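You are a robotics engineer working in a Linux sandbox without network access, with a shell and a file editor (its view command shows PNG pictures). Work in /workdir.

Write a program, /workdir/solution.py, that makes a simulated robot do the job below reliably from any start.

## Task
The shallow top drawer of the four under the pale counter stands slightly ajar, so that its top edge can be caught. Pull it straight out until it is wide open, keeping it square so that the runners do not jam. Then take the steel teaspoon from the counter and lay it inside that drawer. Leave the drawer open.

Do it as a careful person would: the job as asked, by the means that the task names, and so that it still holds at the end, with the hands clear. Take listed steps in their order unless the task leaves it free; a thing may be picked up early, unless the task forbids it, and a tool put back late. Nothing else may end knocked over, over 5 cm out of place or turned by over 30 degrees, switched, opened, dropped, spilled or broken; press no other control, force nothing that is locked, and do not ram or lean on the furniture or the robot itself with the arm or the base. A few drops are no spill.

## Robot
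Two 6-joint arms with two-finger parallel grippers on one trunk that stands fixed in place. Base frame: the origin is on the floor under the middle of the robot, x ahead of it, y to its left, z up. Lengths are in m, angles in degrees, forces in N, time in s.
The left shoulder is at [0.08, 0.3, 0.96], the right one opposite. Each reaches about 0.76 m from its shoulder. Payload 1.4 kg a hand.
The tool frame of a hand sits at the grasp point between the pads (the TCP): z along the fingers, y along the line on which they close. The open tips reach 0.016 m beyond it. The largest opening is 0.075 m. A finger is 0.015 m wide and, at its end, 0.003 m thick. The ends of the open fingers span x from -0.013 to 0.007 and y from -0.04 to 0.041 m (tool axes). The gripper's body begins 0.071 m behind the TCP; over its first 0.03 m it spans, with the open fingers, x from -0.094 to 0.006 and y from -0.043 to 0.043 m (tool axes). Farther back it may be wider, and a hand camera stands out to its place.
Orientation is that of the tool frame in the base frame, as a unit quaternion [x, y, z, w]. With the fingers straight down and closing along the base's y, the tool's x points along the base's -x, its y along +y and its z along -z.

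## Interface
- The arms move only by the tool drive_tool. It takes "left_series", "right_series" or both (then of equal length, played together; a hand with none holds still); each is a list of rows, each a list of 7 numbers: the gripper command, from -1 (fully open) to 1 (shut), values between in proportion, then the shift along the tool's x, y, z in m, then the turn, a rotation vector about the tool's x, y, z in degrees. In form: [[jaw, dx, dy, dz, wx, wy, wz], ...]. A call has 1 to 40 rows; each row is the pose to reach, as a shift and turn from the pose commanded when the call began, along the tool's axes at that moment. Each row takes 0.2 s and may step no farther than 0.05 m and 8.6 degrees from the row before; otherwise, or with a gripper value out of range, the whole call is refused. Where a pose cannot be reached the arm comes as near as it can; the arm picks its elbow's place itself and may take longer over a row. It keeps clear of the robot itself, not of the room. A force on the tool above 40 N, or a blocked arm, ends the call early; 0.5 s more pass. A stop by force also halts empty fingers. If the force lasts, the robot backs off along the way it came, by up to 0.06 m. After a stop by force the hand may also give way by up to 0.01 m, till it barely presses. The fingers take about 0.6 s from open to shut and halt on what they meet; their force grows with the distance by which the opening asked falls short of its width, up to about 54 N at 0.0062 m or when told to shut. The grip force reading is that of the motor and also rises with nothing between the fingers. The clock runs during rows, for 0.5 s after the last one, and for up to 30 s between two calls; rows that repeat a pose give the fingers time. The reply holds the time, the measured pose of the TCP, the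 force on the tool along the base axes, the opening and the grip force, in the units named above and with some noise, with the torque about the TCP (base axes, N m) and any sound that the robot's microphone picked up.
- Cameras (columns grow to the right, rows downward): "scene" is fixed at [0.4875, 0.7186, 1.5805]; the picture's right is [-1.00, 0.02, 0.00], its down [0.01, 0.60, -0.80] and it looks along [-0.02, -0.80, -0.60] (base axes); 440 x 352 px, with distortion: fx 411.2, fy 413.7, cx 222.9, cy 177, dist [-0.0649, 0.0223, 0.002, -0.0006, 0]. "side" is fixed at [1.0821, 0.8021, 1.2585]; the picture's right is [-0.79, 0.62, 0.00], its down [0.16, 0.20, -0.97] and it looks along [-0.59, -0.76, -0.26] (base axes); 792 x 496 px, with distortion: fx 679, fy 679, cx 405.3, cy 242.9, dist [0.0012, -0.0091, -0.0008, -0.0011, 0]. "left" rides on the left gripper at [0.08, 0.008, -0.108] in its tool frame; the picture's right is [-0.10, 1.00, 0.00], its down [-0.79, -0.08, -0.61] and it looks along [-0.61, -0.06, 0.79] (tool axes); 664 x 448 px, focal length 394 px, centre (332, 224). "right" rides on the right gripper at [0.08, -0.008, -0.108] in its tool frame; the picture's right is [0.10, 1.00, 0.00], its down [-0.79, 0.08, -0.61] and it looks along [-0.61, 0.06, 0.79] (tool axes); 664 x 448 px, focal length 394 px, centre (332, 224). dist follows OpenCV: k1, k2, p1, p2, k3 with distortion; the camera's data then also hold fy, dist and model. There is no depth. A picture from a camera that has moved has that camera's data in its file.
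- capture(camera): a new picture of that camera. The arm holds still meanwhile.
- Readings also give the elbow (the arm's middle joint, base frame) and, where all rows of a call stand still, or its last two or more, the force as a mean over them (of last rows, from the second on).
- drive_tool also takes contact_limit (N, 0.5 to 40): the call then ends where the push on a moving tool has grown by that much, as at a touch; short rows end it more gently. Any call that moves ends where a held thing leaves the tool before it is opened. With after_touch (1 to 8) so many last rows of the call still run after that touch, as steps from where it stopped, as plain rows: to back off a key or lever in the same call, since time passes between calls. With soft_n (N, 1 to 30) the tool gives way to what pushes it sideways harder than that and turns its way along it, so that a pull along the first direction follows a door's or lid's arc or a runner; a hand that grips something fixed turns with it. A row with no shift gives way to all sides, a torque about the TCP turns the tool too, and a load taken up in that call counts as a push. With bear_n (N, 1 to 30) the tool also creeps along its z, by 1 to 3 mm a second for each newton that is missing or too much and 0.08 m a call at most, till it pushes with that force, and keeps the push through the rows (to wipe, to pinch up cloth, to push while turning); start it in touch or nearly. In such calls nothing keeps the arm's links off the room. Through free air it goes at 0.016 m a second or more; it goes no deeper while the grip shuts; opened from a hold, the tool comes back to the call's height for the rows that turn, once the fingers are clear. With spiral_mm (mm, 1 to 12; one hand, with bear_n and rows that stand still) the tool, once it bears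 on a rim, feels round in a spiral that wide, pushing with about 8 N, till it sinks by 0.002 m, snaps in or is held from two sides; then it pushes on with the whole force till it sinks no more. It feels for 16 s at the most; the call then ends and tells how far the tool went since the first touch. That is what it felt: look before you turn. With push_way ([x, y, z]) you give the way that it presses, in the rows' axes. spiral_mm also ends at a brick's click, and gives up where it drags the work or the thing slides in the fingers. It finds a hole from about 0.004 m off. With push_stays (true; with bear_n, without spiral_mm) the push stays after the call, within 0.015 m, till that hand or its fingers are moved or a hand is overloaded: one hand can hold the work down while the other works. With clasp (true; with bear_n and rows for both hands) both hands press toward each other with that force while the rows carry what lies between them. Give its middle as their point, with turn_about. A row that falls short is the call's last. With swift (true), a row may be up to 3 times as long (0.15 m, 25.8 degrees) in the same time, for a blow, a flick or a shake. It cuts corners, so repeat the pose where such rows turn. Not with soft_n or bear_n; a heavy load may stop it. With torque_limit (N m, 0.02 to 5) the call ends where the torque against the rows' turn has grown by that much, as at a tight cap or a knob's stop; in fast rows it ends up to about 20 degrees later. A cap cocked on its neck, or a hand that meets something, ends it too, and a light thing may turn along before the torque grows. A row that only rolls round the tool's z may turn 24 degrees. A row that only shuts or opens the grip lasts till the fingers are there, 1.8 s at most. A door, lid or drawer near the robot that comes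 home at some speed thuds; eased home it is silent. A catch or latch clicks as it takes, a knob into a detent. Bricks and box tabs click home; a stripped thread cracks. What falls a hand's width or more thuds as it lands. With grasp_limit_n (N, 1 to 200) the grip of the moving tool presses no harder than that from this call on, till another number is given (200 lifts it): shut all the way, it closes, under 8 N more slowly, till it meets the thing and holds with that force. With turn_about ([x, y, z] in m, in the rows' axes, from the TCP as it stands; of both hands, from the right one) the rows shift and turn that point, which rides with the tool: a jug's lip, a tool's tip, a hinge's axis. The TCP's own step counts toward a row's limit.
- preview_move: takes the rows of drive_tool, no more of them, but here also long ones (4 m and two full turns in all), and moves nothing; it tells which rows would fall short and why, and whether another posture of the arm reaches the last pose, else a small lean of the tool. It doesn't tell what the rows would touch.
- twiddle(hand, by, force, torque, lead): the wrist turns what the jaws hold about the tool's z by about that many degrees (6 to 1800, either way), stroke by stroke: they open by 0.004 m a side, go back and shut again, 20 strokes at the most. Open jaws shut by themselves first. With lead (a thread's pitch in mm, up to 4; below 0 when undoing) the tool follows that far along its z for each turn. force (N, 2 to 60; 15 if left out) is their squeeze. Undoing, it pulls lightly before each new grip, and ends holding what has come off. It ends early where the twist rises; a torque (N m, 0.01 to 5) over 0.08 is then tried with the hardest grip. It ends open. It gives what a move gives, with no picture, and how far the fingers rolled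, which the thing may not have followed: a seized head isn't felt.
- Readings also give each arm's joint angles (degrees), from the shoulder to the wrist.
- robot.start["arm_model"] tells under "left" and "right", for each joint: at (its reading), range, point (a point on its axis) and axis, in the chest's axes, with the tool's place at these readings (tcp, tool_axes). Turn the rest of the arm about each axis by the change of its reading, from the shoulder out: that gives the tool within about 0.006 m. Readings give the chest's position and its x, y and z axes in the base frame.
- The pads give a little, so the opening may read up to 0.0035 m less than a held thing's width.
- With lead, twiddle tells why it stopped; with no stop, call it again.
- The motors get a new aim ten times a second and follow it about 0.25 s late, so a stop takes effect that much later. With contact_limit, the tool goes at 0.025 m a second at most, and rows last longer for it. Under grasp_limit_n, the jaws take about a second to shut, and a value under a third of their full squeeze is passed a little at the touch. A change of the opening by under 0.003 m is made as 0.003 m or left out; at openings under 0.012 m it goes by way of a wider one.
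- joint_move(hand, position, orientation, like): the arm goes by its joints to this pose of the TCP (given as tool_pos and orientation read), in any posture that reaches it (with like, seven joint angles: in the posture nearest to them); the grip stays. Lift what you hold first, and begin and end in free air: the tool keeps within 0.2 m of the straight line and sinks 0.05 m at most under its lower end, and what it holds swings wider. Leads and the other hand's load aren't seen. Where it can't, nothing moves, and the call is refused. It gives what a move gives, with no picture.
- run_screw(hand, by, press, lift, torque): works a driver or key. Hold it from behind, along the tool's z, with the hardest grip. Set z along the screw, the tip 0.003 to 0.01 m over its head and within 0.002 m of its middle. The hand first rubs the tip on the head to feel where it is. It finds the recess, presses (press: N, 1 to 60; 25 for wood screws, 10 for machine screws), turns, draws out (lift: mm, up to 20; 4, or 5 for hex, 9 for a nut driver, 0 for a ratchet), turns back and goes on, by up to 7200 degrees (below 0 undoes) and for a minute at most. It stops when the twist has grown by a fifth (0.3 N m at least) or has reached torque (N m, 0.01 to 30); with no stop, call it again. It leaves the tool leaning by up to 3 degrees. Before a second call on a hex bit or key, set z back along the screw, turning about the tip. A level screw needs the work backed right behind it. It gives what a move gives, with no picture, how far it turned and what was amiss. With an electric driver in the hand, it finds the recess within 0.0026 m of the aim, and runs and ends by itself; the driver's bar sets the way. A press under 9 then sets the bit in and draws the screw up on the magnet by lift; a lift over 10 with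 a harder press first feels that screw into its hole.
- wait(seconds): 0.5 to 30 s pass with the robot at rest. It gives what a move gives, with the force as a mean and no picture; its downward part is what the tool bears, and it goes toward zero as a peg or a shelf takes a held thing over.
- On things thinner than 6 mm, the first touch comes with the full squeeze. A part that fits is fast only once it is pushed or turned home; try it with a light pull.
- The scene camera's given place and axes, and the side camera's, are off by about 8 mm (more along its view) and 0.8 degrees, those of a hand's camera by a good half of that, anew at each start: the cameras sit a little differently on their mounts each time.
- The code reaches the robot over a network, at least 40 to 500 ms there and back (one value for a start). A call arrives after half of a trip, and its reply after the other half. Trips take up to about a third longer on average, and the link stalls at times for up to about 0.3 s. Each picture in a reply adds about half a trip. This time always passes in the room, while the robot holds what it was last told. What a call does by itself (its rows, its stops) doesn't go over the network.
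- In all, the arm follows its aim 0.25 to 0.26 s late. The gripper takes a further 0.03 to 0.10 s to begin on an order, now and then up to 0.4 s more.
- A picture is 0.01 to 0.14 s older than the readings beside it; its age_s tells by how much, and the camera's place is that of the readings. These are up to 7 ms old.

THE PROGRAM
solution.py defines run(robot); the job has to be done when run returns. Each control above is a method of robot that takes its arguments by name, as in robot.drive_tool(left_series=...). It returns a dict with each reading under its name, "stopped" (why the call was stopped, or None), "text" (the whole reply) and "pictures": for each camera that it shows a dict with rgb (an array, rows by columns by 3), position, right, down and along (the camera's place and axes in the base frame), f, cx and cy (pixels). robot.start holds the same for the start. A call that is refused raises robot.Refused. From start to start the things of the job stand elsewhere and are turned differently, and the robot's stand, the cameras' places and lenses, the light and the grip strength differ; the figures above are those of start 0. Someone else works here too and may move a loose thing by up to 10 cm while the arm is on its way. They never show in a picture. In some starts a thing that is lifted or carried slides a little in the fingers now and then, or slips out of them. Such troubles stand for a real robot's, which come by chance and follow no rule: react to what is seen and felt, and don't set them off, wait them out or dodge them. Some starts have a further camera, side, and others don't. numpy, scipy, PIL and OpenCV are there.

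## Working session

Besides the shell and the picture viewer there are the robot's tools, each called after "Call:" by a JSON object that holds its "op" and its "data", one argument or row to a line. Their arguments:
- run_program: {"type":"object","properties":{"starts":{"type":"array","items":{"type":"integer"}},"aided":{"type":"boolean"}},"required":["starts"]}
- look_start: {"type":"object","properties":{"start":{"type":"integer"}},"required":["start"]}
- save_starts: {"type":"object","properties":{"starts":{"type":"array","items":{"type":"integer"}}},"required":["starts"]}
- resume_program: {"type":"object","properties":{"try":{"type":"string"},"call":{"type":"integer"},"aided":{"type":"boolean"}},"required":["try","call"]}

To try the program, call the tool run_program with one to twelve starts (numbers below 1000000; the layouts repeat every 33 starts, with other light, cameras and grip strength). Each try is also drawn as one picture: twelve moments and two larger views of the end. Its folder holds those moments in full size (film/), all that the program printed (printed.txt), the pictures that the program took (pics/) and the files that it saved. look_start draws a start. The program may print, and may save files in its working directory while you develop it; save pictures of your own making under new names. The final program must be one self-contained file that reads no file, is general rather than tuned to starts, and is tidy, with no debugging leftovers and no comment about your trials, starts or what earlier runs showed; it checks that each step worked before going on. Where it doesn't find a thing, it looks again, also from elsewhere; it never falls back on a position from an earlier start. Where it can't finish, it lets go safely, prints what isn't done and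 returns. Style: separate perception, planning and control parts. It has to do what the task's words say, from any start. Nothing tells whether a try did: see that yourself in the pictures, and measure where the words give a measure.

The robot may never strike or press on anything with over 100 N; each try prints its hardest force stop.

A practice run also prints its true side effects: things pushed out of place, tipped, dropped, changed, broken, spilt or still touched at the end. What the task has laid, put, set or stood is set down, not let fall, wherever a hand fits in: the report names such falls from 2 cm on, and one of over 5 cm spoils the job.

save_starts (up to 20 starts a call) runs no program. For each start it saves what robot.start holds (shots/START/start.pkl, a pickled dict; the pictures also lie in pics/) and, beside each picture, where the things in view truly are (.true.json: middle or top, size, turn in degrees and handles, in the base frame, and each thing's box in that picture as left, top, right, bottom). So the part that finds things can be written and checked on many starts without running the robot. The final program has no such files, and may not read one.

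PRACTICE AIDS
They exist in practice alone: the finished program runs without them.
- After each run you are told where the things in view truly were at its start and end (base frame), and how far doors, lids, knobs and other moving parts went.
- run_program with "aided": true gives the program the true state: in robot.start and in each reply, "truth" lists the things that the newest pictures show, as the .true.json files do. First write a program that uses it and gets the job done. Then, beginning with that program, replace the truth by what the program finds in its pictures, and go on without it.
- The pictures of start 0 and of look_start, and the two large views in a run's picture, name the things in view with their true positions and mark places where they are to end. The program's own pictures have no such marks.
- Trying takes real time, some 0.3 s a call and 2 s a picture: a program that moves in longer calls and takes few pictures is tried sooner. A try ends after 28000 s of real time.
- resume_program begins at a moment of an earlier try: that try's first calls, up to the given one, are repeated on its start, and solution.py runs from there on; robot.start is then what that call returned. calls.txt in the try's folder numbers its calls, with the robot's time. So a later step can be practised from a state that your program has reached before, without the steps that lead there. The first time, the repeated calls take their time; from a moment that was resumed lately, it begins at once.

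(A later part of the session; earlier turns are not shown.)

```bash
cd /workdir; mkdir -p v; cat > mont.py <<'E'
import cv2,numpy as np,sys
def mont(ims,cols,out,labels=None,size=None):
    if size: ims=[cv2.resize(i,size,interpolation=cv2.INTER_AREA if i.shape[1]>size[0] else cv2.INTER_CUBIC) for i in ims]
    h=max(i.shape[0] for i in ims);w=max(i.shape[1] for i in ims)
    rows=(len(ims)+cols-1)//cols
    M=np.zeros((rows*h,cols*w,3),np.uint8)
    for k,i in enumerate(ims):
        i=i.copy()
        if i.ndim==2: i=cv2.cvtColor(i,cv2.COLOR_GRAY2BGR)
        if labels: cv2.putText(i,str(labels[k]),(4,16),0,0.55,(0,255,255),2)
        M[k//cols*h:k//cols*h+i.shape[0],k%cols*w:k%cols*w+i.shape[1]]=i
    cv2.imwrite(out,M)
E
python3 -c "
from mont import *
for a,b in ((0,12),(12,24),(24,33)):
    mont([cv2.imread(f'shots/{s}/pics/000_scene.png') for s in range(a,b)],4,f'v/scene{a}.png',list(range(a,b)))
mont([cv2.imread(f'shots/{s}/pics/000_side.png') for s in range(0,12)],3,f'v/side0.png',list(range(0,12)),size=(594,372))
"; grep -l "drawer inside" shots/*/pics/*true.json; python3 -c "
import json
for t in json.load(open('/workdir/shots/14/pics/000_scene.true.json'))['things']: print(t)"
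```

```text
shots/14/pics/000_left.true.json
shots/14/pics/000_right.true.json
shots/14/pics/000_scene.true.json
shots/14/pics/000_side.true.json
{'name': 'top tea counter drawer', 'centre': [0.816, -0.126, 0.787], 'handles': [[0.643, 0.047, 0.805]], 'moves': 'slides', 'axis': [-0.71, 0.71, 0.0], 'now': 0.05, 'shut_open': [0.0, 0.475], 'box': [185, 147, 225, 313]}
{'name': 'teaspoon', 'centre': [0.625, -0.182, 0.917], 'size': [0.14, 0.029, 0.014], 'yaw': 134.0, 'tilt': 0, 'foot_top_z': [0.91, 0.924], 'handles': [[0.639, -0.196, 0.917]], 'box': [137, 159, 179, 170]}
{'name': 'top tea counter drawer inside', 'top': [0.863, -0.173, 0.768], 'size': [0.494, 0.486], 'yaw': -135.0}
{'name': 'kitchen timer', 'centre': [0.29, -0.53, 0.927], 'size': [0.062, 0.062, 0.034], 'yaw': -135.0, 'tilt': 0, 'foot_top_z': [0.91, 0.944], 'box': [131, 81, 148, 92]}
{'name': 'dial', 'centre': [0.29, -0.53, 0.958], 'moves': 'turns', 'axis': [0.0, 0.0, -1.0], 'pivot': [0.29, -0.53, 0.949], 'now': 0.0, 'shut_open': [0.0, 355.0], 'box': [130, 72, 147, 86]}
{'name': 'electric cooking pot heat dial', 'centre': [0.525, -0.539, 0.962], 'handles': [[0.526, -0.54, 0.962]], 'moves': 'turns', 'axis': [-0.71, 0.71, 0.0], 'pivot': [0.532, -0.547, 0.962], 'now': 210.0, 'shut_open': [210.0, 0.0], 'box': [93, 102, 101, 111]}
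{'name': 'left tea counter cupboard door', 'centre': [0.349, -0.383, 0.515], 'handles': [[0.195, -0.471, 0.756]], 'moves': 'turns', 'axis': [0.0, 0.0, -1.0], 'pivot': [0.497, -0.223, 0.514], 'now': 0.0, 'shut_open': [0.0, 94.0]}
```

View /workdir/v/scene0.png

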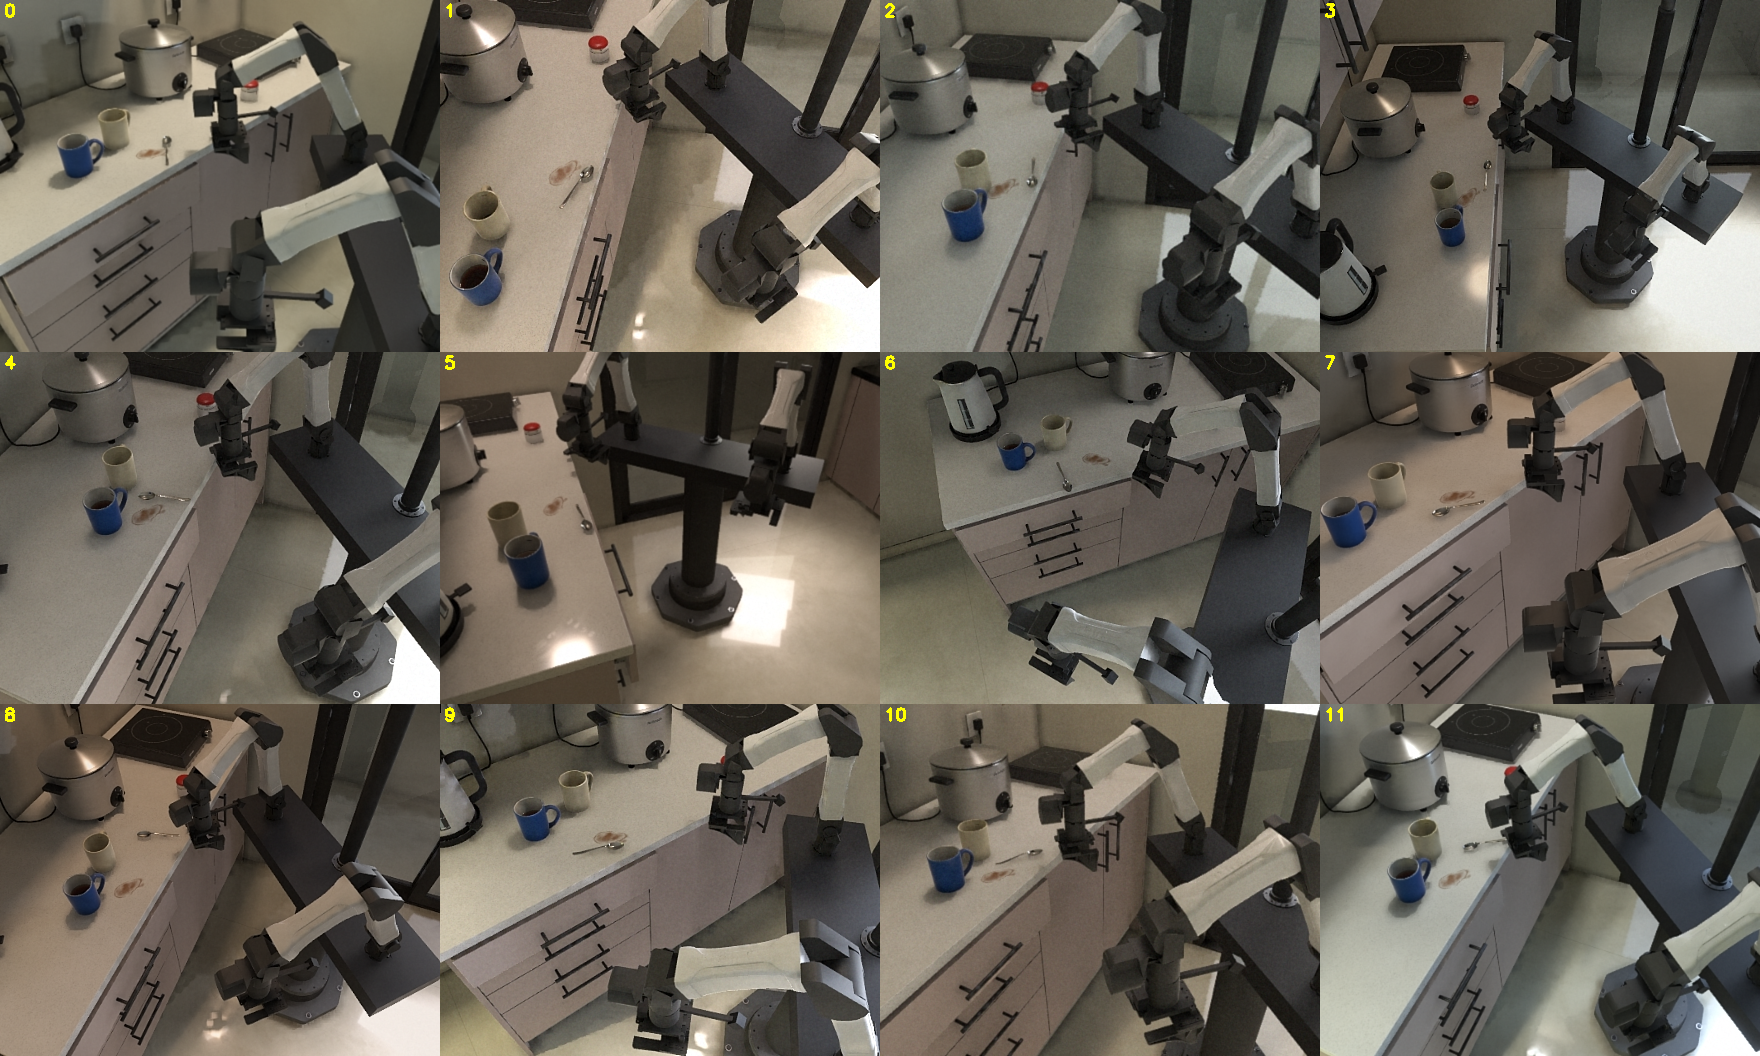

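View /workdir/v/scene12.png

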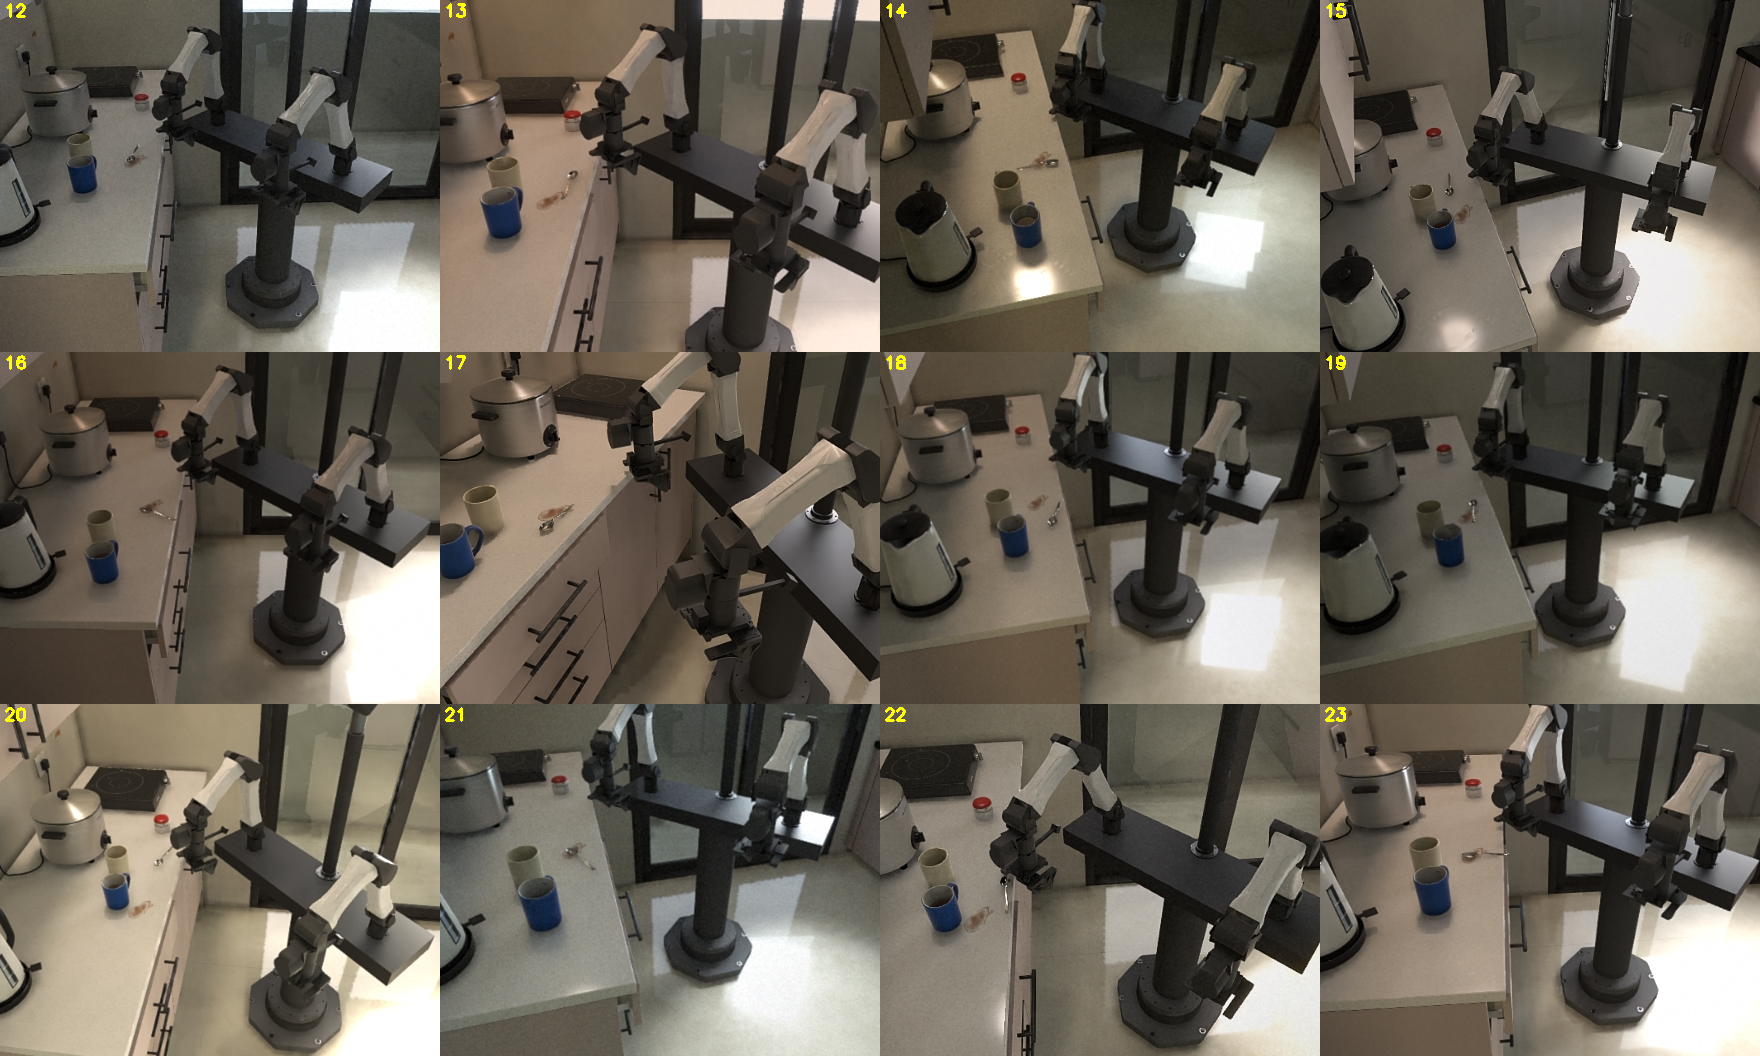

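View /workdir/v/scene24.png

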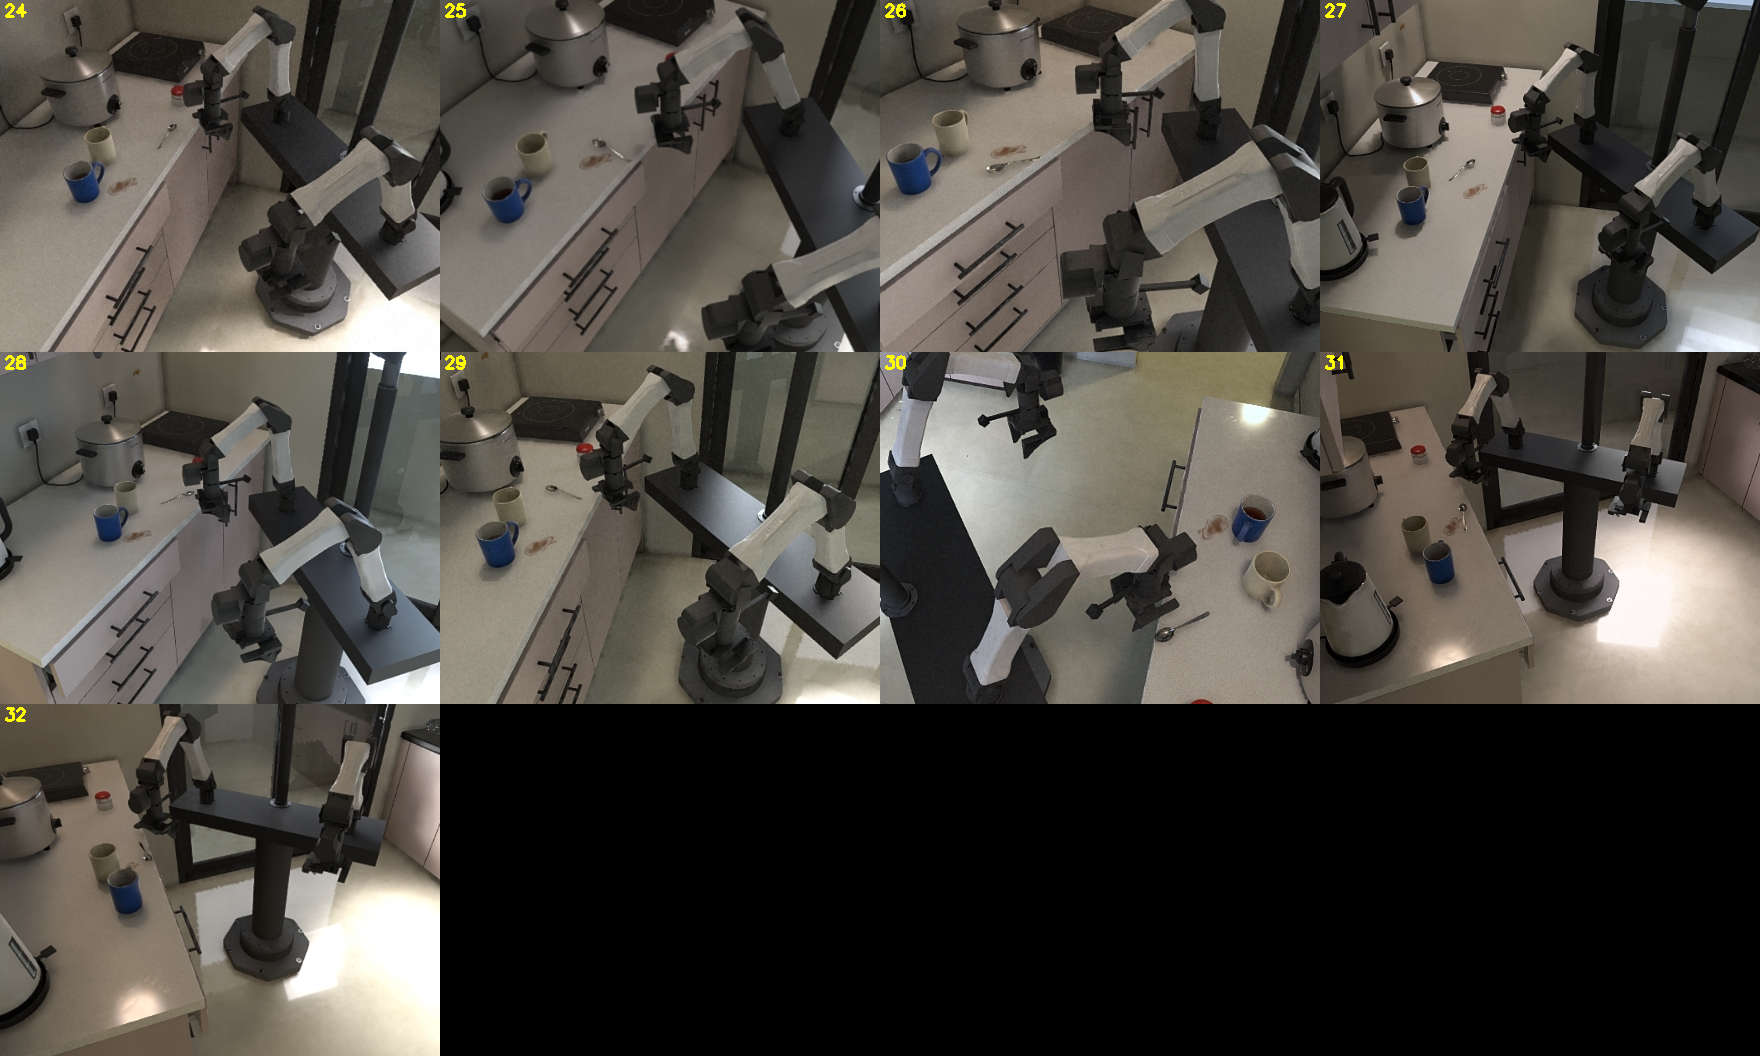

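```bash
cd /workdir; cat > kin.py <<'E'
import numpy as np
from scipy.spatial.transform import Rotation as Rot
def unit(v):
    v=np.asarray(v,float); return v/np.linalg.norm(v)
def rot(axis,deg): return Rot.from_rotvec(unit(axis)*np.radians(deg)).as_matrix()
class Kin:
    def __init__(s,model,chest):
        s.at=np.array(model['at'],float); s.lim=np.array(model['range'],float)
        s.pt=np.array(model['point'],float)+chest; s.ax=np.array(model['axis'],float)
        s.tcp=np.array(model['tcp'])+chest; s.R=Rot.from_matrix(np.array(model['tool_axes']).T).as_matrix()
        s.live=[i for i in range(7) if np.linalg.norm(s.ax[i])>.5]
    def fk(s,q,full=False):
        R=np.eye(3);t=np.zeros(3);P=[];A=[]
        for i in s.live:
            P.append(R@s.pt[i]+t);A.append(R@unit(s.ax[i]))
            r=rot(s.ax[i],q[i]-s.at[i]); t=t+R@(s.pt[i]-r@s.pt[i]); R=R@r
        p=R@s.tcp+t
        return (p,R@s.R,np.array(P),np.array(A)) if full else (p,R@s.R)
    def ik(s,p,R,q0=None,n=60):
        q=(s.at if q0 is None else np.array(q0,float)).copy()
        for _ in range(n):
            pp,RR,P,A=s.fk(q,True)
            e=np.r_[p-pp,0.2*Rot.from_matrix(R@RR.T).as_rotvec()]
            if np.linalg.norm(e)<2e-4: break
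            J=np.c_[np.cross(A,pp-P),0.2*A].T
            dq=np.degrees(J.T@np.linalg.solve(J@J.T+2e-4*np.eye(6),e))
            dq*=min(1,20/np.abs(dq).max())
            q[s.live]+=dq; q=np.clip(q,s.lim[:,0],s.lim[:,1])
        return q,np.linalg.norm(e)
def frame(z,y):
    z=unit(z); y=np.asarray(y,float); y=unit(y-z*(y@z)); return np.c_[np.cross(y,z),y,z]
E
python3 - <<'E'
import sys; sys.path.insert(0,'/workdir')
from kin import *
import pickle,json
np.set_printoptions(precision=3,suppress=True,linewidth=150)
d=pickle.load(open('/workdir/shots/0/start.pkl','rb'))
K={h:Kin(d['arm_model'][h],np.array(d['chest position'])) for h in('left','right')}
for h in K:
  for q in ([0,0,0,90,0,90,0],[0,90,0,2,0,90,0],[0,0,0,2,0,90,0],[30,0,0,90,0,60,30]):
    p,R,P,A=K[h].fk(q,True); print(h,q,p,'\n',R.T,'\n',P)
u=np.array([-1,1,0])/2**.5;v=np.array([1,1,0])/2**.5;Z=np.array([0,0,1.])
H=set()
for s in range(33):
    t={x['name']:x for x in json.load(open(f'/workdir/shots/{s}/pics/000_scene.true.json'))['things']}
    h=np.array(t['top tea counter drawer']['handles'][0]);H.add(tuple(h))
    sp=t['teaspoon'];c=np.array(sp['centre'])
    r=c[:2]-[.06,-.3];rad=np.degrees(np.arctan2(r[1],r[0]))
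    print(s,'h u,v %.3f %.3f'%(h@u,h@v),'spoon rel %.3f %.3f'%((c-h)@u,(c-h)@v),'dist %.3f'%np.linalg.norm(r),'yaw rel radial %.0f'%((sp['yaw']-rad+180)%360-180), 'mug',[ np.round([(np.array(t['mug']['centre'])-h)@u,(np.array(t['mug']['centre'])-h)@v],3)] if 'mug' in t else '')
E
```

```text
left [0, 0, 0, 90, 0, 90, 0] [0.565 0.3   1.24 ] 
 [[-0. -0. -1.]
 [ 0.  1. -0.]
 [ 1. -0. -0.]] 
 [[0.06  0.3   0.919]
 [0.08  0.3   0.96 ]
 [0.08  0.3   1.224]
 [0.325 0.3   1.284]
 [0.399 0.3   1.323]
 [0.434 0.3   1.284]]
left [0, 90, 0, 2, 0, 90, 0] [0.83  0.3   0.959] 
 [[-0.035 -0.    -0.999]
 [ 0.     1.    -0.   ]
 [ 0.999 -0.    -0.035]] 
 [[0.06  0.3   0.919]
 [0.08  0.3   0.96 ]
 [0.344 0.3   0.96 ]
 [0.591 0.3   1.011]
 [0.666 0.3   1.048]
 [0.7   0.3   1.007]]
left [0, 0, 0, 2, 0, 90, 0] [0.081 0.3   1.709] 
 [[ 0.999  0.    -0.035]
 [-0.     1.     0.   ]
 [ 0.035 -0.     0.999]] 
 [[ 0.06   0.3    0.919]
 [ 0.08   0.3    0.96 ]
 [ 0.08   0.3    1.224]
 [ 0.029  0.3    1.471]
 [-0.008  0.3    1.546]
 [ 0.033  0.3    1.58 ]]
left [30, 0, 0, 90, 0, 60, 30] [ 0.418 -0.024  1.246] 
 [[-0.433 -0.25  -0.866]
 [ 0.75   0.433 -0.5  ]
 [ 0.5   -0.866 -0.   ]] 
 [[0.06  0.3   0.919]
 [0.077 0.29  0.96 ]
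 [0.077 0.29  1.224]
 [0.29  0.168 1.284]
 [0.354 0.131 1.323]
 [0.371 0.1   1.284]]
right [0, 0, 0, 90, 0, 90, 0] [ 0.565 -0.3    1.24 ] 
 [[-0. -0. -1.]
 [ 0.  1. -0.]
 [ 1. -0. -0.]] 
 [[ 0.06  -0.3    0.919]
 [ 0.08  -0.3    0.96 ]
 [ 0.08  -0.3    1.224]
 [ 0.325 -0.3    1.284]
 [ 0.399 -0.3    1.323]
 [ 0.434 -0.3    1.284]]
right [0, 90, 0, 2, 0, 90, 0] [ 0.83  -0.3    0.959] 
 [[-0.035 -0.    -0.999]
 [ 0.     1.    -0.   ]
 [ 0.999 -0.    -0.035]] 
 [[ 0.06  -0.3    0.919]
 [ 0.08  -0.3    0.96 ]
 [ 0.344 -0.3    0.96 ]
 [ 0.591 -0.3    1.011]
 [ 0.666 -0.3    1.048]
 [ 0.7   -0.3    1.007]]
right [0, 0, 0, 2, 0, 90, 0] [ 0.081 -0.3    1.709] 
 [[ 0.999 -0.    -0.035]
 [ 0.     1.     0.   ]
 [ 0.035 -0.     0.999]] 
 [[ 0.06  -0.3    0.919]
 [ 0.08  -0.3    0.96 ]
 [ 0.08  -0.3    1.224]
 [ 0.029 -0.3    1.471]
 [-0.008 -0.3    1.546]
 [ 0.032 -0.3    1.58 ]]
right [30, 0, 0, 90, 0, 60, 30] [0.418 0.025 1.246] 
 [[-0.433  0.25  -0.866]
 [-0.75   0.433  0.5  ]
 [ 0.5    0.866 -0.   ]] 
 [[ 0.06  -0.3    0.919]
 [ 0.077 -0.29   0.96 ]
 [ 0.077 -0.29   1.224]
 [ 0.29  -0.167  1.284]
 [ 0.354 -0.13   1.323]
 [ 0.371 -0.1    1.284]]
0 h u,v -0.520 0.488 spoon rel -0.111 -0.234 dist 0.567 yaw rel radial -89 mug [array([-0.26 , -0.177])]
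1 h u,v -0.471 0.488 spoon rel -0.091 -0.160 dist 0.585 yaw rel radial -168 mug 
2 h u,v -0.471 0.488 spoon rel -0.073 -0.272 dist 0.482 yaw rel radial 52 mug [array([-0.206, -0.208])]
3 h u,v -0.471 0.488 spoon rel -0.079 -0.293 dist 0.470 yaw rel radial -143 mug [array([-0.211, -0.208])]
4 h u,v -0.471 0.488 spoon rel -0.118 -0.264 dist 0.517 yaw rel radial -34 mug [array([-0.209, -0.15 ])]
5 h u,v -0.471 0.488 spoon rel -0.070 -0.114 dist 0.615 yaw rel radial 33 mug 
6 h u,v -0.521 0.438 spoon rel -0.098 -0.074 dist 0.646 yaw rel radial 124 mug [array([-0.259, -0.11 ])]
7 h u,v -0.520 0.488 spoon rel -0.091 -0.166 dist 0.607 yaw rel radial 12 mug [array([-0.26 , -0.095])]
8 h u,v -0.421 0.538 spoon rel -0.149 -0.421 dist 0.426 yaw rel radial -20 mug [array([-0.26 , -0.271])]
9 h u,v -0.471 0.537 spoon rel -0.112 -0.146 dist 0.650 yaw rel radial -175 mug 
10 h u,v -0.520 0.488 spoon rel -0.136 -0.296 dist 0.541 yaw rel radial -167 mug [array([-0.209, -0.123])]
11 h u,v -0.520 0.488 spoon rel -0.113 -0.355 dist 0.485 yaw rel radial 3 mug [array([-0.209, -0.13 ])]
12 h u,v -0.421 0.438 spoon rel -0.144 -0.245 dist 0.477 yaw rel radial 36 mug [array([-0.317, -0.207])]
13 h u,v -0.471 0.438 spoon rel -0.102 -0.272 dist 0.463 yaw rel radial -140 mug [array([-0.209, -0.091])]
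14 h u,v -0.421 0.488 spoon rel -0.149 -0.175 dist 0.577 yaw rel radial 122 mug 
15 h u,v -0.521 0.438 spoon rel -0.151 -0.366 dist 0.482 yaw rel radial 52 mug [array([-0.209, -0.114])]
16 h u,v -0.471 0.438 spoon rel -0.107 -0.148 dist 0.562 yaw rel radial -79 mug 
17 h u,v -0.471 0.488 spoon rel -0.111 -0.177 dist 0.581 yaw rel radial 31 mug 
18 h u,v -0.421 0.488 spoon rel -0.083 -0.117 dist 0.595 yaw rel radial 7 mug [array([-0.259, -0.139])]
19 h u,v -0.421 0.538 spoon rel -0.115 -0.217 dist 0.566 yaw rel radial -160 mug 
20 h u,v -0.471 0.488 spoon rel -0.112 -0.483 dist 0.372 yaw rel radial 48 mug [array([-0.209, -0.238])]
21 h u,v -0.471 0.537 spoon rel -0.117 -0.139 dist 0.658 yaw rel radial -121 mug 
22 h u,v -0.521 0.438 spoon rel -0.066 -0.279 dist 0.468 yaw rel radial -130 mug [array([-0.209, -0.216])]
23 h u,v -0.421 0.438 spoon rel -0.103 -0.193 dist 0.494 yaw rel radial -52 mug [array([-0.26 , -0.128])]
24 h u,v -0.471 0.588 spoon rel -0.112 -0.450 dist 0.450 yaw rel radial -132 mug [array([-0.26 , -0.302])]
25 h u,v -0.520 0.488 spoon rel -0.117 -0.251 dist 0.558 yaw rel radial -50 mug [array([-0.26 , -0.115])]
26 h u,v -0.471 0.488 spoon rel -0.080 -0.168 dist 0.573 yaw rel radial 5 mug 
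27 h u,v -0.471 0.488 spoon rel -0.208 -0.298 dist 0.556 yaw rel radial -154 mug 
28 h u,v -0.471 0.488 spoon rel -0.137 -0.454 dist 0.408 yaw rel radial -151 mug [array([-0.209, -0.177])]
29 h u,v -0.471 0.488 spoon rel -0.162 -0.446 dist 0.433 yaw rel radial -44 mug [array([-0.209, -0.148])]
30 h u,v -0.521 0.538 spoon rel -0.100 -0.477 dist 0.433 yaw rel radial -170 mug [array([-0.209, -0.203])]
31 h u,v -0.521 0.538 spoon rel -0.088 -0.227 dist 0.598 yaw rel radial -155 mug [array([-0.259, -0.158])]
32 h u,v -0.520 0.488 spoon rel -0.069 -0.281 dist 0.504 yaw rel radial 46 mug [array([-0.148, -0.058])]
```

```bash
cd /workdir; cat > explib.py <<'E'
import pickle,os,time
np.set_printoptions(precision=4,suppress=True,linewidth=170)
LOG=[]
def keep(tag,r):
    r=dict(r); LOG.append((tag,r))
    with open('log.pkl','wb') as f: pickle.dump(LOG,f)
class A:
    def __init__(s,robot,h):
        s.r=robot;s.h=h;s.last=robot.start;s.jaw=-1
    def pose(s): return np.array(s.last[s.h+'_tool_pos']),Rot.from_quat(s.last[s.h+'_orientation']).as_matrix()
    def go(s,p,R=None,step=.03,ang=6,jaw=None,hold=1,**kw):
        p0,R0=s.pose(); R=R0 if R is None else R
        if jaw is not None: s.jaw=jaw
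        d=R0.T@(np.array(p)-p0); w=np.degrees(Rot.from_matrix(R0.T@R).as_rotvec())
        n=int(max(1,np.ceil(np.linalg.norm(d)/step),np.ceil(np.linalg.norm(w)/ang)))
        rows=[[s.jaw,*(d*k/n),*(w*k/n)] for k in range(1,n+1)]
        rows+= [rows[-1]]*hold
        s.last=s.r.drive_tool(**{s.h+'_series':[[float(x) for x in r] for r in rows]},**kw)
        p1,R1=s.pose()
        print(s.h,'t',s.last['t'],'go',np.array(p),'err',p1-p,'ang',np.degrees(Rot.from_matrix(R1@R.T).as_rotvec()).round(1),'F',s.last[s.h+'_ft_force'],'q',s.last[s.h+'_joint angles'],s.last['stopped'],list(s.last.get('pictures',{})))
        return s.last
    def shot(s,tag,cam=None):
        r=s.r.capture(camera=cam or s.h); keep(tag,r); return r
U=np.array([-1,1,0])/2**.5;V=np.array([1,1,0])/2**.5;Z=np.array([0,0,1.])
def truth(r,name):
    t=r['truth']
    if isinstance(t,dict): t=t.get('things',t)
    return [x for x in t if x['name']==name][0]
E
cat > e1.py <<'E'
def run(robot):
    print(robot.start['truth'])
    print([m for m in dir(robot) if not m.startswith('_')])
    keep('start',robot.start)
    L=A(robot,'left');Rr=A(robot,'right')
    h=np.array(truth(robot.start,'top tea counter drawer')['handles'][0])
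    p,R=Rr.pose()
    r=Rr.go(p+[0,0,.15]); print(r['text']); print({k:v for k,v in r.items() if k not in('pictures','text')})
    r=Rr.shot('r0'); print(r['text'])
    print(robot.preview_move(right_series=[[-1,-.5,0,0,0,0,0]]))
    def tilt(az,t):
        d=np.array([np.cos(np.radians(az)),np.sin(np.radians(az)),0]); 
        return frame(d*np.sin(np.radians(t))-Z*np.cos(np.radians(t)),np.cross(Z,d))
    Rr.go([.42,-.28,1.12],tilt(0,0)); Rr.shot('r1')
    Rr.go([.5,-.25,1.10],tilt(5,15)); Rr.shot('r2')
    Rr.go([.45,-.1,1.10],tilt(25,0)); Rr.shot('r3')
    Rr.go([.35,-.3,1.10],tilt(0,0))
    L.shot('l0')
    L.go([.42,.2,1.0],tilt(-35,10)); L.shot('l1')
    L.go([.50,.12,.98],tilt(-30,5)); L.shot('l2')
    z=unit(-U*np.cos(.5)-Z*np.sin(.5))
    for k,(d,) in enumerate([(.25,),(.15,),(.07,)]):
        pass
    R=frame(z,Z)
    print(R)
    L.go(h+U*.22+Z*.08,tilt(-40,55)); L.shot('l3')
    L.go(h+U*.22+Z*.08,R); L.shot('l4')
    L.go(h+U*.12+Z*.03,R); L.shot('l5')
    z=unit(-U*np.cos(.25)-Z*np.sin(.25)); R=frame(z,Z)
    L.go(h+U*.06+Z*.01,R); L.shot('l6')
    L.shot('scene','scene');L.shot('side','side')
E
cat kin.py explib.py e1.py > solution.py
```

```text
(no output)
```

Call:
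{"op": "run_program", "data": {
  "starts": [0],
  "aided": true
}}

```text
start 0: the program ran to its end; ended at 28 s after 25 calls; force stops 0; side effects: none; picture: runs/003_start0/film.png
truly, at the start (base frame, m): top tea counter drawer middle [0.886, -0.196, 0.787], slid to 0.05 (shut 0.0, open 0.475); teaspoon middle [0.626, -0.267, 0.917], turned -86.0 degrees; kitchen timer middle [0.361, -0.601, 0.927], turned -135.0 degrees; dial middle [0.361, -0.601, 0.958], turned to 0.0 degrees (shut 0.0, open 355.0); electric cooking pot heat dial middle [0.596, -0.61, 0.962], turned to 210.0 degrees (shut 210.0, open 0.0); mug middle [0.771, -0.332, 0.957], turned -115.0 degrees; left tea counter cupboard door middle [0.42, -0.454, 0.515], turned to 0.0 degrees (shut 0.0, open 94.0)
truly, at the end (base frame, m): top tea counter drawer middle [0.886, -0.196, 0.787], slid to 0.05 (shut 0.0, open 0.475); teaspoon middle [0.626, -0.267, 0.917], turned -86.0 degrees; mug middle [0.841, -0.191, 0.957], turned -155.0 degrees; dial middle [0.361, -0.601, 0.958], turned to 0.0 degrees (shut 0.0, open 355.0); kitchen timer middle [0.361, -0.601, 0.927], turned -135.0 degrees; mug middle [0.771, -0.332, 0.957], turned -115.0 degrees; electric cooking pot heat dial middle [0.596, -0.61, 0.962], turned to 210.0 degrees (shut 210.0, open 0.0); second tea counter drawer middle [0.922, -0.232, 0.641], slid to 0.0 (shut 0.0, open 0.475); kettle switch middle [1.03, -0.206, 0.948], turned to 0.0 degrees (shut 0.0, open 14.0)
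truly, parts that move: top tea counter drawer slides from 0 (shut) to 475 (open) mm: 50 at the start, 50 to 50 on the way, 50 at the end; dial turns from 0 (shut) to 355 (open) degrees: 0 at the start, 0 to 0 on the way, 0 at the end; electric cooking pot heat dial turns from 210 (shut) to 0 (open) degrees: 210 at the start, 210 to 210 on the way, 210 at the end; left tea counter cupboard door turns from 0 (shut) to 94 (open) degrees: 0 at the start, 0 to 0 on the way, 0 at the end; second tea counter drawer slides from 0 (shut) to 475 (open) mm: 0 at the start, 0 to 0 on the way, 0 at the end; kettle switch turns from 0 (shut) to 14 (open) degrees: 0 at the start, 0 to 0 on the way, 0 at the end
aw': -86.0, 'tilt': 0, 'foot_top_z': [0.91, 0.924], 'handles': [[0.624, -0.247, 0.917]]}, {'name': 'dial', 'centre': [0.361, -0.601, 0.958], 'moves': 'turns', 'axis': [0.0, 0.0, -1.0], 'pivot': [0.361, -0.601, 0.949], 'now': 0.0, 'shut_open': [0.0, 355.0]}, {'name': 'kitchen timer', 'centre': [0.361, -0.601, 0.927], 'size': [0.062, 0.062, 0.034], 'yaw': -135.0, 'tilt': 0, 'foot_top_z': [0.91, 0.944]}, {'name': 'electric cooking pot heat dial', 'centre': [0.596, -0.61, 0.962], 'handles': [[0.597, -0.611, 0.962]], 'moves': 'turns', 'axis': [-0.71, 0.71, 0.0], 'pivot': [0.603, -0.617, 0.962], 'now': 210.0, 'shut_open': [210.0, 0.0]}, {'name': 'mug', 'centre': [0.771, -0.332, 0.957], 'size': [0.116, 0.078, 0.095], 'yaw': -115.0, 'tilt': 0, 'foot_top_z': [0.91, 1.005], 'handles': [[0.748, -0.381, 0.965]]}], 'pictures': {}}
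right t 3.8 go [ 0.42 -0.28  1.12] err [-0.0094 -0.02   -0.1091] ang [-0.5 -3.7  0.5] F [-2.6, 0.6, -1.0] q [0.3, 25.3, 0.0, 65.8, 85.1, 90.5, -0.2] None []
right t 5.4 go [ 0.5  -0.25  1.1 ] err [-0.0853 -0.0468 -0.0862] ang [-0.9 10.4 -4.5] F [-2.1, -1.2, -3.0] q [0.7, 25.6, 0.0, 64.8, 85.1, 90.4, 0.1] None []
right t 7.0 go [ 0.45 -0.1   1.1 ] err [-0.0356 -0.1928 -0.0861] ang [  0.7  -4.6 -23.8] F [-3.2, -0.9, -3.3] q [1.3, 25.6, 0.0, 64.7, 85.1, 90.4, 0.2] None []
right t 8.6 go [ 0.35 -0.3   1.1 ] err [ 0.0645  0.0069 -0.0858] ang [-0.3 -4.6  1.1] F [1.8, 0.5, -1.4] q [1.3, 25.6, 0.0, 64.7, 85.1, 90.4, 0.2] None []
left t 11.4 go [0.42 0.2  1.  ] err [0.0014 0.0017 0.0022] ang [ 0.  -0.6  0.6] F [-4.1, 1.0, -1.6] q [16.0, 23.6, 0.0, 70.0, 76.4, 87.1, -18.2] None []
left t 13.4 go [0.5  0.12 0.98] err [-0.0355  0.0334  0.0078] ang [-1.7 -2.2 -2.5] F [-10.1, 4.0, -4.6] q [20.4, 43.8, 0.0, 41.1, 87.6, 88.0, -11.9] None []
[[ 0.7071  0.339   0.6205]
 [ 0.7071 -0.339  -0.6205]
 [ 0.      0.8776 -0.4794]]
left t 16.7 go [0.5574 0.1326 0.885 ] err [ 0.0019 -0.0013  0.0047] ang [ 0.6 -0.6 -0. ] F [-0.2, -0.3, 2.7] q [13.5, 28.7, 0.0, 104.9, -5.9, 69.0, -16.6] None []
left t 21.5 go [0.5574 0.1326 0.885 ] err [-0.0021 -0.0004 -0.0037] ang [-0.2  0.7  0.3] F [0.3, -0.1, 1.2] q [14.9, 28.4, 0.0, 124.1, -29.9, 63.9, -105.1] None []
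left t 24.0 go [0.6281 0.0619 0.835 ] err [-0.0008  0.0027  0.0004] ang [-0.1 -0.2 -0.1] F [-4.4, 1.5, 1.7] q [20.6, 49.6, 0.0, 99.4, -28.3, 68.6, -102.3] None []
left t 26.2 go [0.6706 0.0194 0.815 ] err [ 0.      0.0012 -0.0037] ang [0.4 0.7 0.1] F [-7.5, 5.1, 6.1] q [23.0, 67.5, 0.0, 83.6, -44.9, 68.8, -95.8] None []
```

```bash
cd /workdir; ls -R runs/003_start0 | head -60; cat runs/003_start0/calls.txt | cut -c1-200; cut -c1-900 runs/003_start0/printed.txt | head -90
```

```text
runs/003_start0:
calls.txt
film
film.png
log.pkl
pics
printed.txt
solution.py

runs/003_start0/film:
00_0s.png
01_5s.png
02_5s.png
03_11s.png
04_11s.png
05_17s.png
06_17s.png
07_22s.png
08_22s.png
09_27s.png
10_27s.png
11_28s.png

runs/003_start0/pics:
000_left.json
000_left.png
000_right.json
000_right.png
000_scene.json
000_scene.png
000_side.json
000_side.png
002_right.json
002_right.png
005_right.json
005_right.png
008_right.json
008_right.png
010_right.json
010_right.png
012_left.json
012_left.png
015_left.json
015_left.png
017_left.json
017_left.png
020_left.json
020_left.png
022_left.json
022_left.png
025_left.json
025_left.png
027_left.json
027_left.png
028_scene.json
028_scene.png
029_side.json
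029_side.png
1 1.8 s drive_tool
2 2.1 s capture
3 2.8 s preview_move
4 3.8 s drive_tool
5 4.2 s capture
6 5.4 s drive_tool
7 5.8 s capture
8 7.0 s drive_tool
9 7.4 s capture
10 8.6 s drive_tool
11 9.0 s capture
12 11.4 s drive_tool
13 11.8 s capture
14 13.4 s drive_tool
15 13.8 s capture
16 16.7 s drive_tool
17 17.0 s capture
18 21.5 s drive_tool
19 21.9 s capture
20 24.0 s drive_tool
21 24.3 s capture
22 26.2 s drive_tool
23 26.6 s capture
24 27.2 s capture
25 27.7 s capture
[{'name': 'top tea counter drawer', 'centre': [0.886, -0.196, 0.787], 'handles': [[0.713, -0.023, 0.805]], 'moves': 'slides', 'axis': [-0.71, 0.71, 0.0], 'now': 0.05, 'shut_open': [0.0, 0.475]}, {'name': 'teaspoon', 'centre': [0.626, -0.267, 0.917], 'size': [0.14, 0.029, 0.014], 'yaw': -86.0, 'tilt': 0, 'foot_top_z': [0.91, 0.924], 'handles': [[0.624, -0.247, 0.917]]}, {'name': 'kitchen timer', 'centre': [0.361, -0.601, 0.927], 'size': [0.062, 0.062, 0.034], 'yaw': -135.0, 'tilt': 0, 'foot_top_z': [0.91, 0.944]}, {'name': 'dial', 'centre': [0.361, -0.601, 0.958], 'moves': 'turns', 'axis': [0.0, 0.0, -1.0], 'pivot': [0.361, -0.601, 0.949], 'now': 0.0, 'shut_open': [0.0, 355.0]}, {'name': 'electric cooking pot heat dial', 'centre': [0.596, -0.61, 0.962], 'handles': [[0.597, -0.611, 0.962]], 'moves': 'turns', 'axis': [-0.71, 0.71, 0.0], 'pivot': [0.603, -0.617, 0.962], 'now': 210.0, 'shut_o
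['Refused', 'start']
right t 1.8 go [ 0.399 -0.3    1.035] err [ 0.0117 -0.0004 -0.024 ] ang [ 0.1 -3.1 -0.1] F [2.3, 0.2, 1.1] q [0.2, 25.3, 0.0, 65.9, 85.1, 90.4, -0.2] None []
t: 1.8
left_tool_pos: [0.3971, 0.2997, 0.8852]
left_orientation: [0.005, 1.0, 0.003, 0.002]
left_ft_force: [1.2, 0.2, -0.1]
left_wrist_torque: [-0.01, -0.01, 0.02]
left_opening: 0.0751
left_grasp_force: 0.0
left_joint angles: [0.3, 26.6, 0.0, 93.3, 59.9, 90.4, -0.3]
left_elbow: [0.198, 0.2991, 1.1959]
right_tool_pos: [0.4107, -0.3004, 1.011]
right_orientation: [-0.003, 0.999, -0.003, 0.032]
right_ft_force: [2.3, 0.2, 1.1]
right_wrist_torque: [-0.06, -0.27, -0.01]
right_opening: 0.0751
right_grasp_force: 0.1
right_joint angles: [0.2, 25.3, 0.0, 65.9, 85.1, 90.4, -0.2]
right_elbow: [0.1929, -0.2999, 1.199]
right hand out of reach, approached as far as the arm can: row 5 (row 5: joint 4 at its end (1 is at the shoulder); short by 0.026 m and 0.0 degrees)
right joints allow a turn about the tool's z of: [120.0, -120.0]
chest position: [-0.0, 0.0001, 0.9599]
chest axes: [[1.0, 0.0, 0.0], [0.0, 1.0, 0.0], [0.0, 0.0, 1.0]]
{'stopped': None, 't': 1.8, 'left_tool_pos': [0.3971, 0.2997, 0.8852], 'left_orientation': [0.005, 1.0, 0.003, 0.002], 'left_ft_force': [1.2, 0.2, -0.1], 'left_wrist_torque': [-0.01, -0.01, 0.02], 'left_opening': 0.0751, 'left_grasp_force': 0.0, 'left_joint angles': [0.3, 26.6, 0.0, 93.3, 59.9, 90.4, -0.3], 'left_elbow': [0.198, 0.2991, 1.1959], 'right_tool_pos': [0.4107, -0.3004, 1.011], 'right_orientation': [-0.003, 0.999, -0.003, 0.032], 'right_ft_force': [2.3, 0.2, 1.1], 'right_wrist_torque': [-0.06, -0.27, -0.01], 'right_opening': 0.0751, 'right_grasp_force': 0.1, 'right_joint angles': [0.2, 25.3, 0.0, 65.9, 85.1, 90.4, -0.2], 'right_elbow': [0.1929, -0.2999, 1.199], 'right hand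 out of reach, approached as far as the arm can': 'row 5 (row 5: joint 4 at its end (1 is at the shoulder); short by 0.026 m and 0.0 degrees)', "right joints allow a turn about the tool's z of": [120.0, -120.
taken
{'stopped': None, 'text': 'right hand would fall short: row 1 (row 1: joint 4 at its end (1 is at the shoulder); short by 0.495 m and 0.0 degrees; no clear posture reaches the last pose from here)', 'right hand would fall short': 'row 1 (row 1: joint 4 at its end (1 is at the shoulder); short by 0.495 m and 0.0 degrees; no clear posture reaches the last pose from here)', 'truth': [{'name': 'top tea counter drawer', 'centre': [0.886, -0.196, 0.787], 'handles': [[0.713, -0.023, 0.805]], 'moves': 'slides', 'axis': [-0.71, 0.71, 0.0], 'now': 0.05, 'shut_open': [0.0, 0.475]}, {'name': 'teaspoon', 'centre': [0.626, -0.267, 0.917], 'size': [0.14, 0.029, 0.014], 'yaw': -86.0, 'tilt': 0, 'foot_top_z': [0.91, 0.924], 'handles': [[0.624, -0.247, 0.917]]}, {'name': 'dial', 'centre': [0.361, -0.601, 0.958], 'moves': 'turns', 'axis': [0.0, 0.0, -1.0], 'pivot': [0.361, -0.601, 0.949], 'now': 0.0, 'shut
right t 3.8 go [ 0.42 -0.28  1.12] err [-0.0094 -0.02   -0.1091] ang [-0.5 -3.7  0.5] F [-2.6, 0.6, -1.0] q [0.3, 25.3, 0.0, 65.8, 85.1, 90.5, -0.2] None []
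right t 5.4 go [ 0.5  -0.25  1.1 ] err [-0.0853 -0.0468 -0.0862] ang [-0.9 10.4 -4.5] F [-2.1, -1.2, -3.0] q [0.7, 25.6, 0.0, 64.8, 85.1, 90.4, 0.1] None []
right t 7.0 go [ 0.45 -0.1   1.1 ] err [-0.0356 -0.1928 -0.0861] ang [  0.7  -4.6 -23.8] F [-3.2, -0.9, -3.3] q [1.3, 25.6, 0.0, 64.7, 85.1, 90.4, 0.2] None []
right t 8.6 go [ 0.35 -0.3   1.1 ] err [ 0.0645  0.0069 -0.0858] ang [-0.3 -4.6  1.1] F [1.8, 0.5, -1.4] q [1.3, 25.6, 0.0, 64.7, 85.1, 90.4, 0.2] None []
left t 11.4 go [0.42 0.2  1.  ] err [0.0014 0.0017 0.0022] ang [ 0.  -0.6  0.6] F [-4.1, 1.0, -1.6] q [16.0, 23.6, 0.0, 70.0, 76.4, 87.1, -18.2] None []
left t 13.4 go [0.5  0.12 0.98] err [-0.0355  0.0334  0.0078] ang [-1.7 -2.2 -2.5] F [-10.1, 4.0, -4.6] q [20.4, 43.8, 0.0, 41.1, 87.6, 88.0, -11.9] None []
[[ 0.7071  0.339   0.6205]
 [ 0.7071 -0.339  -0.6205]
 [ 0.      0.8776 -0.4794]]
left t 16.7 go [0.5574 0.1326 0.885 ] err [ 0.0019 -0.0013  0.0047] ang [ 0.6 -0.6 -0. ] F [-0.2, -0.3, 2.7] q [13.5, 28.7, 0.0, 104.9, -5.9, 69.0, -16.6] None []
left t 21.5 go [0.5574 0.1326 0.885 ] err [-0.0021 -0.0004 -0.0037] ang [-0.2  0.7  0.3] F [0.3, -0.1, 1.2] q [14.9, 28.4, 0.0, 124.1, -29.9, 63.9, -105.1] None []
left t 24.0 go [0.6281 0.0619 0.835 ] err [-0.0008  0.0027  0.0004] ang [-0.1 -0.2 -0.1] F [-4.4, 1.5, 1.7] q [20.6, 49.6, 0.0, 99.4, -28.3, 68.6, -102.3] None []
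left t 26.2 go [0.6706 0.0194 0.815 ] err [ 0.      0.0012 -0.0037] ang [0.4 0.7 0.1] F [-7.5, 5.1, 6.1] q [23.0, 67.5, 0.0, 83.6, -44.9, 68.8, -95.8] None []
```

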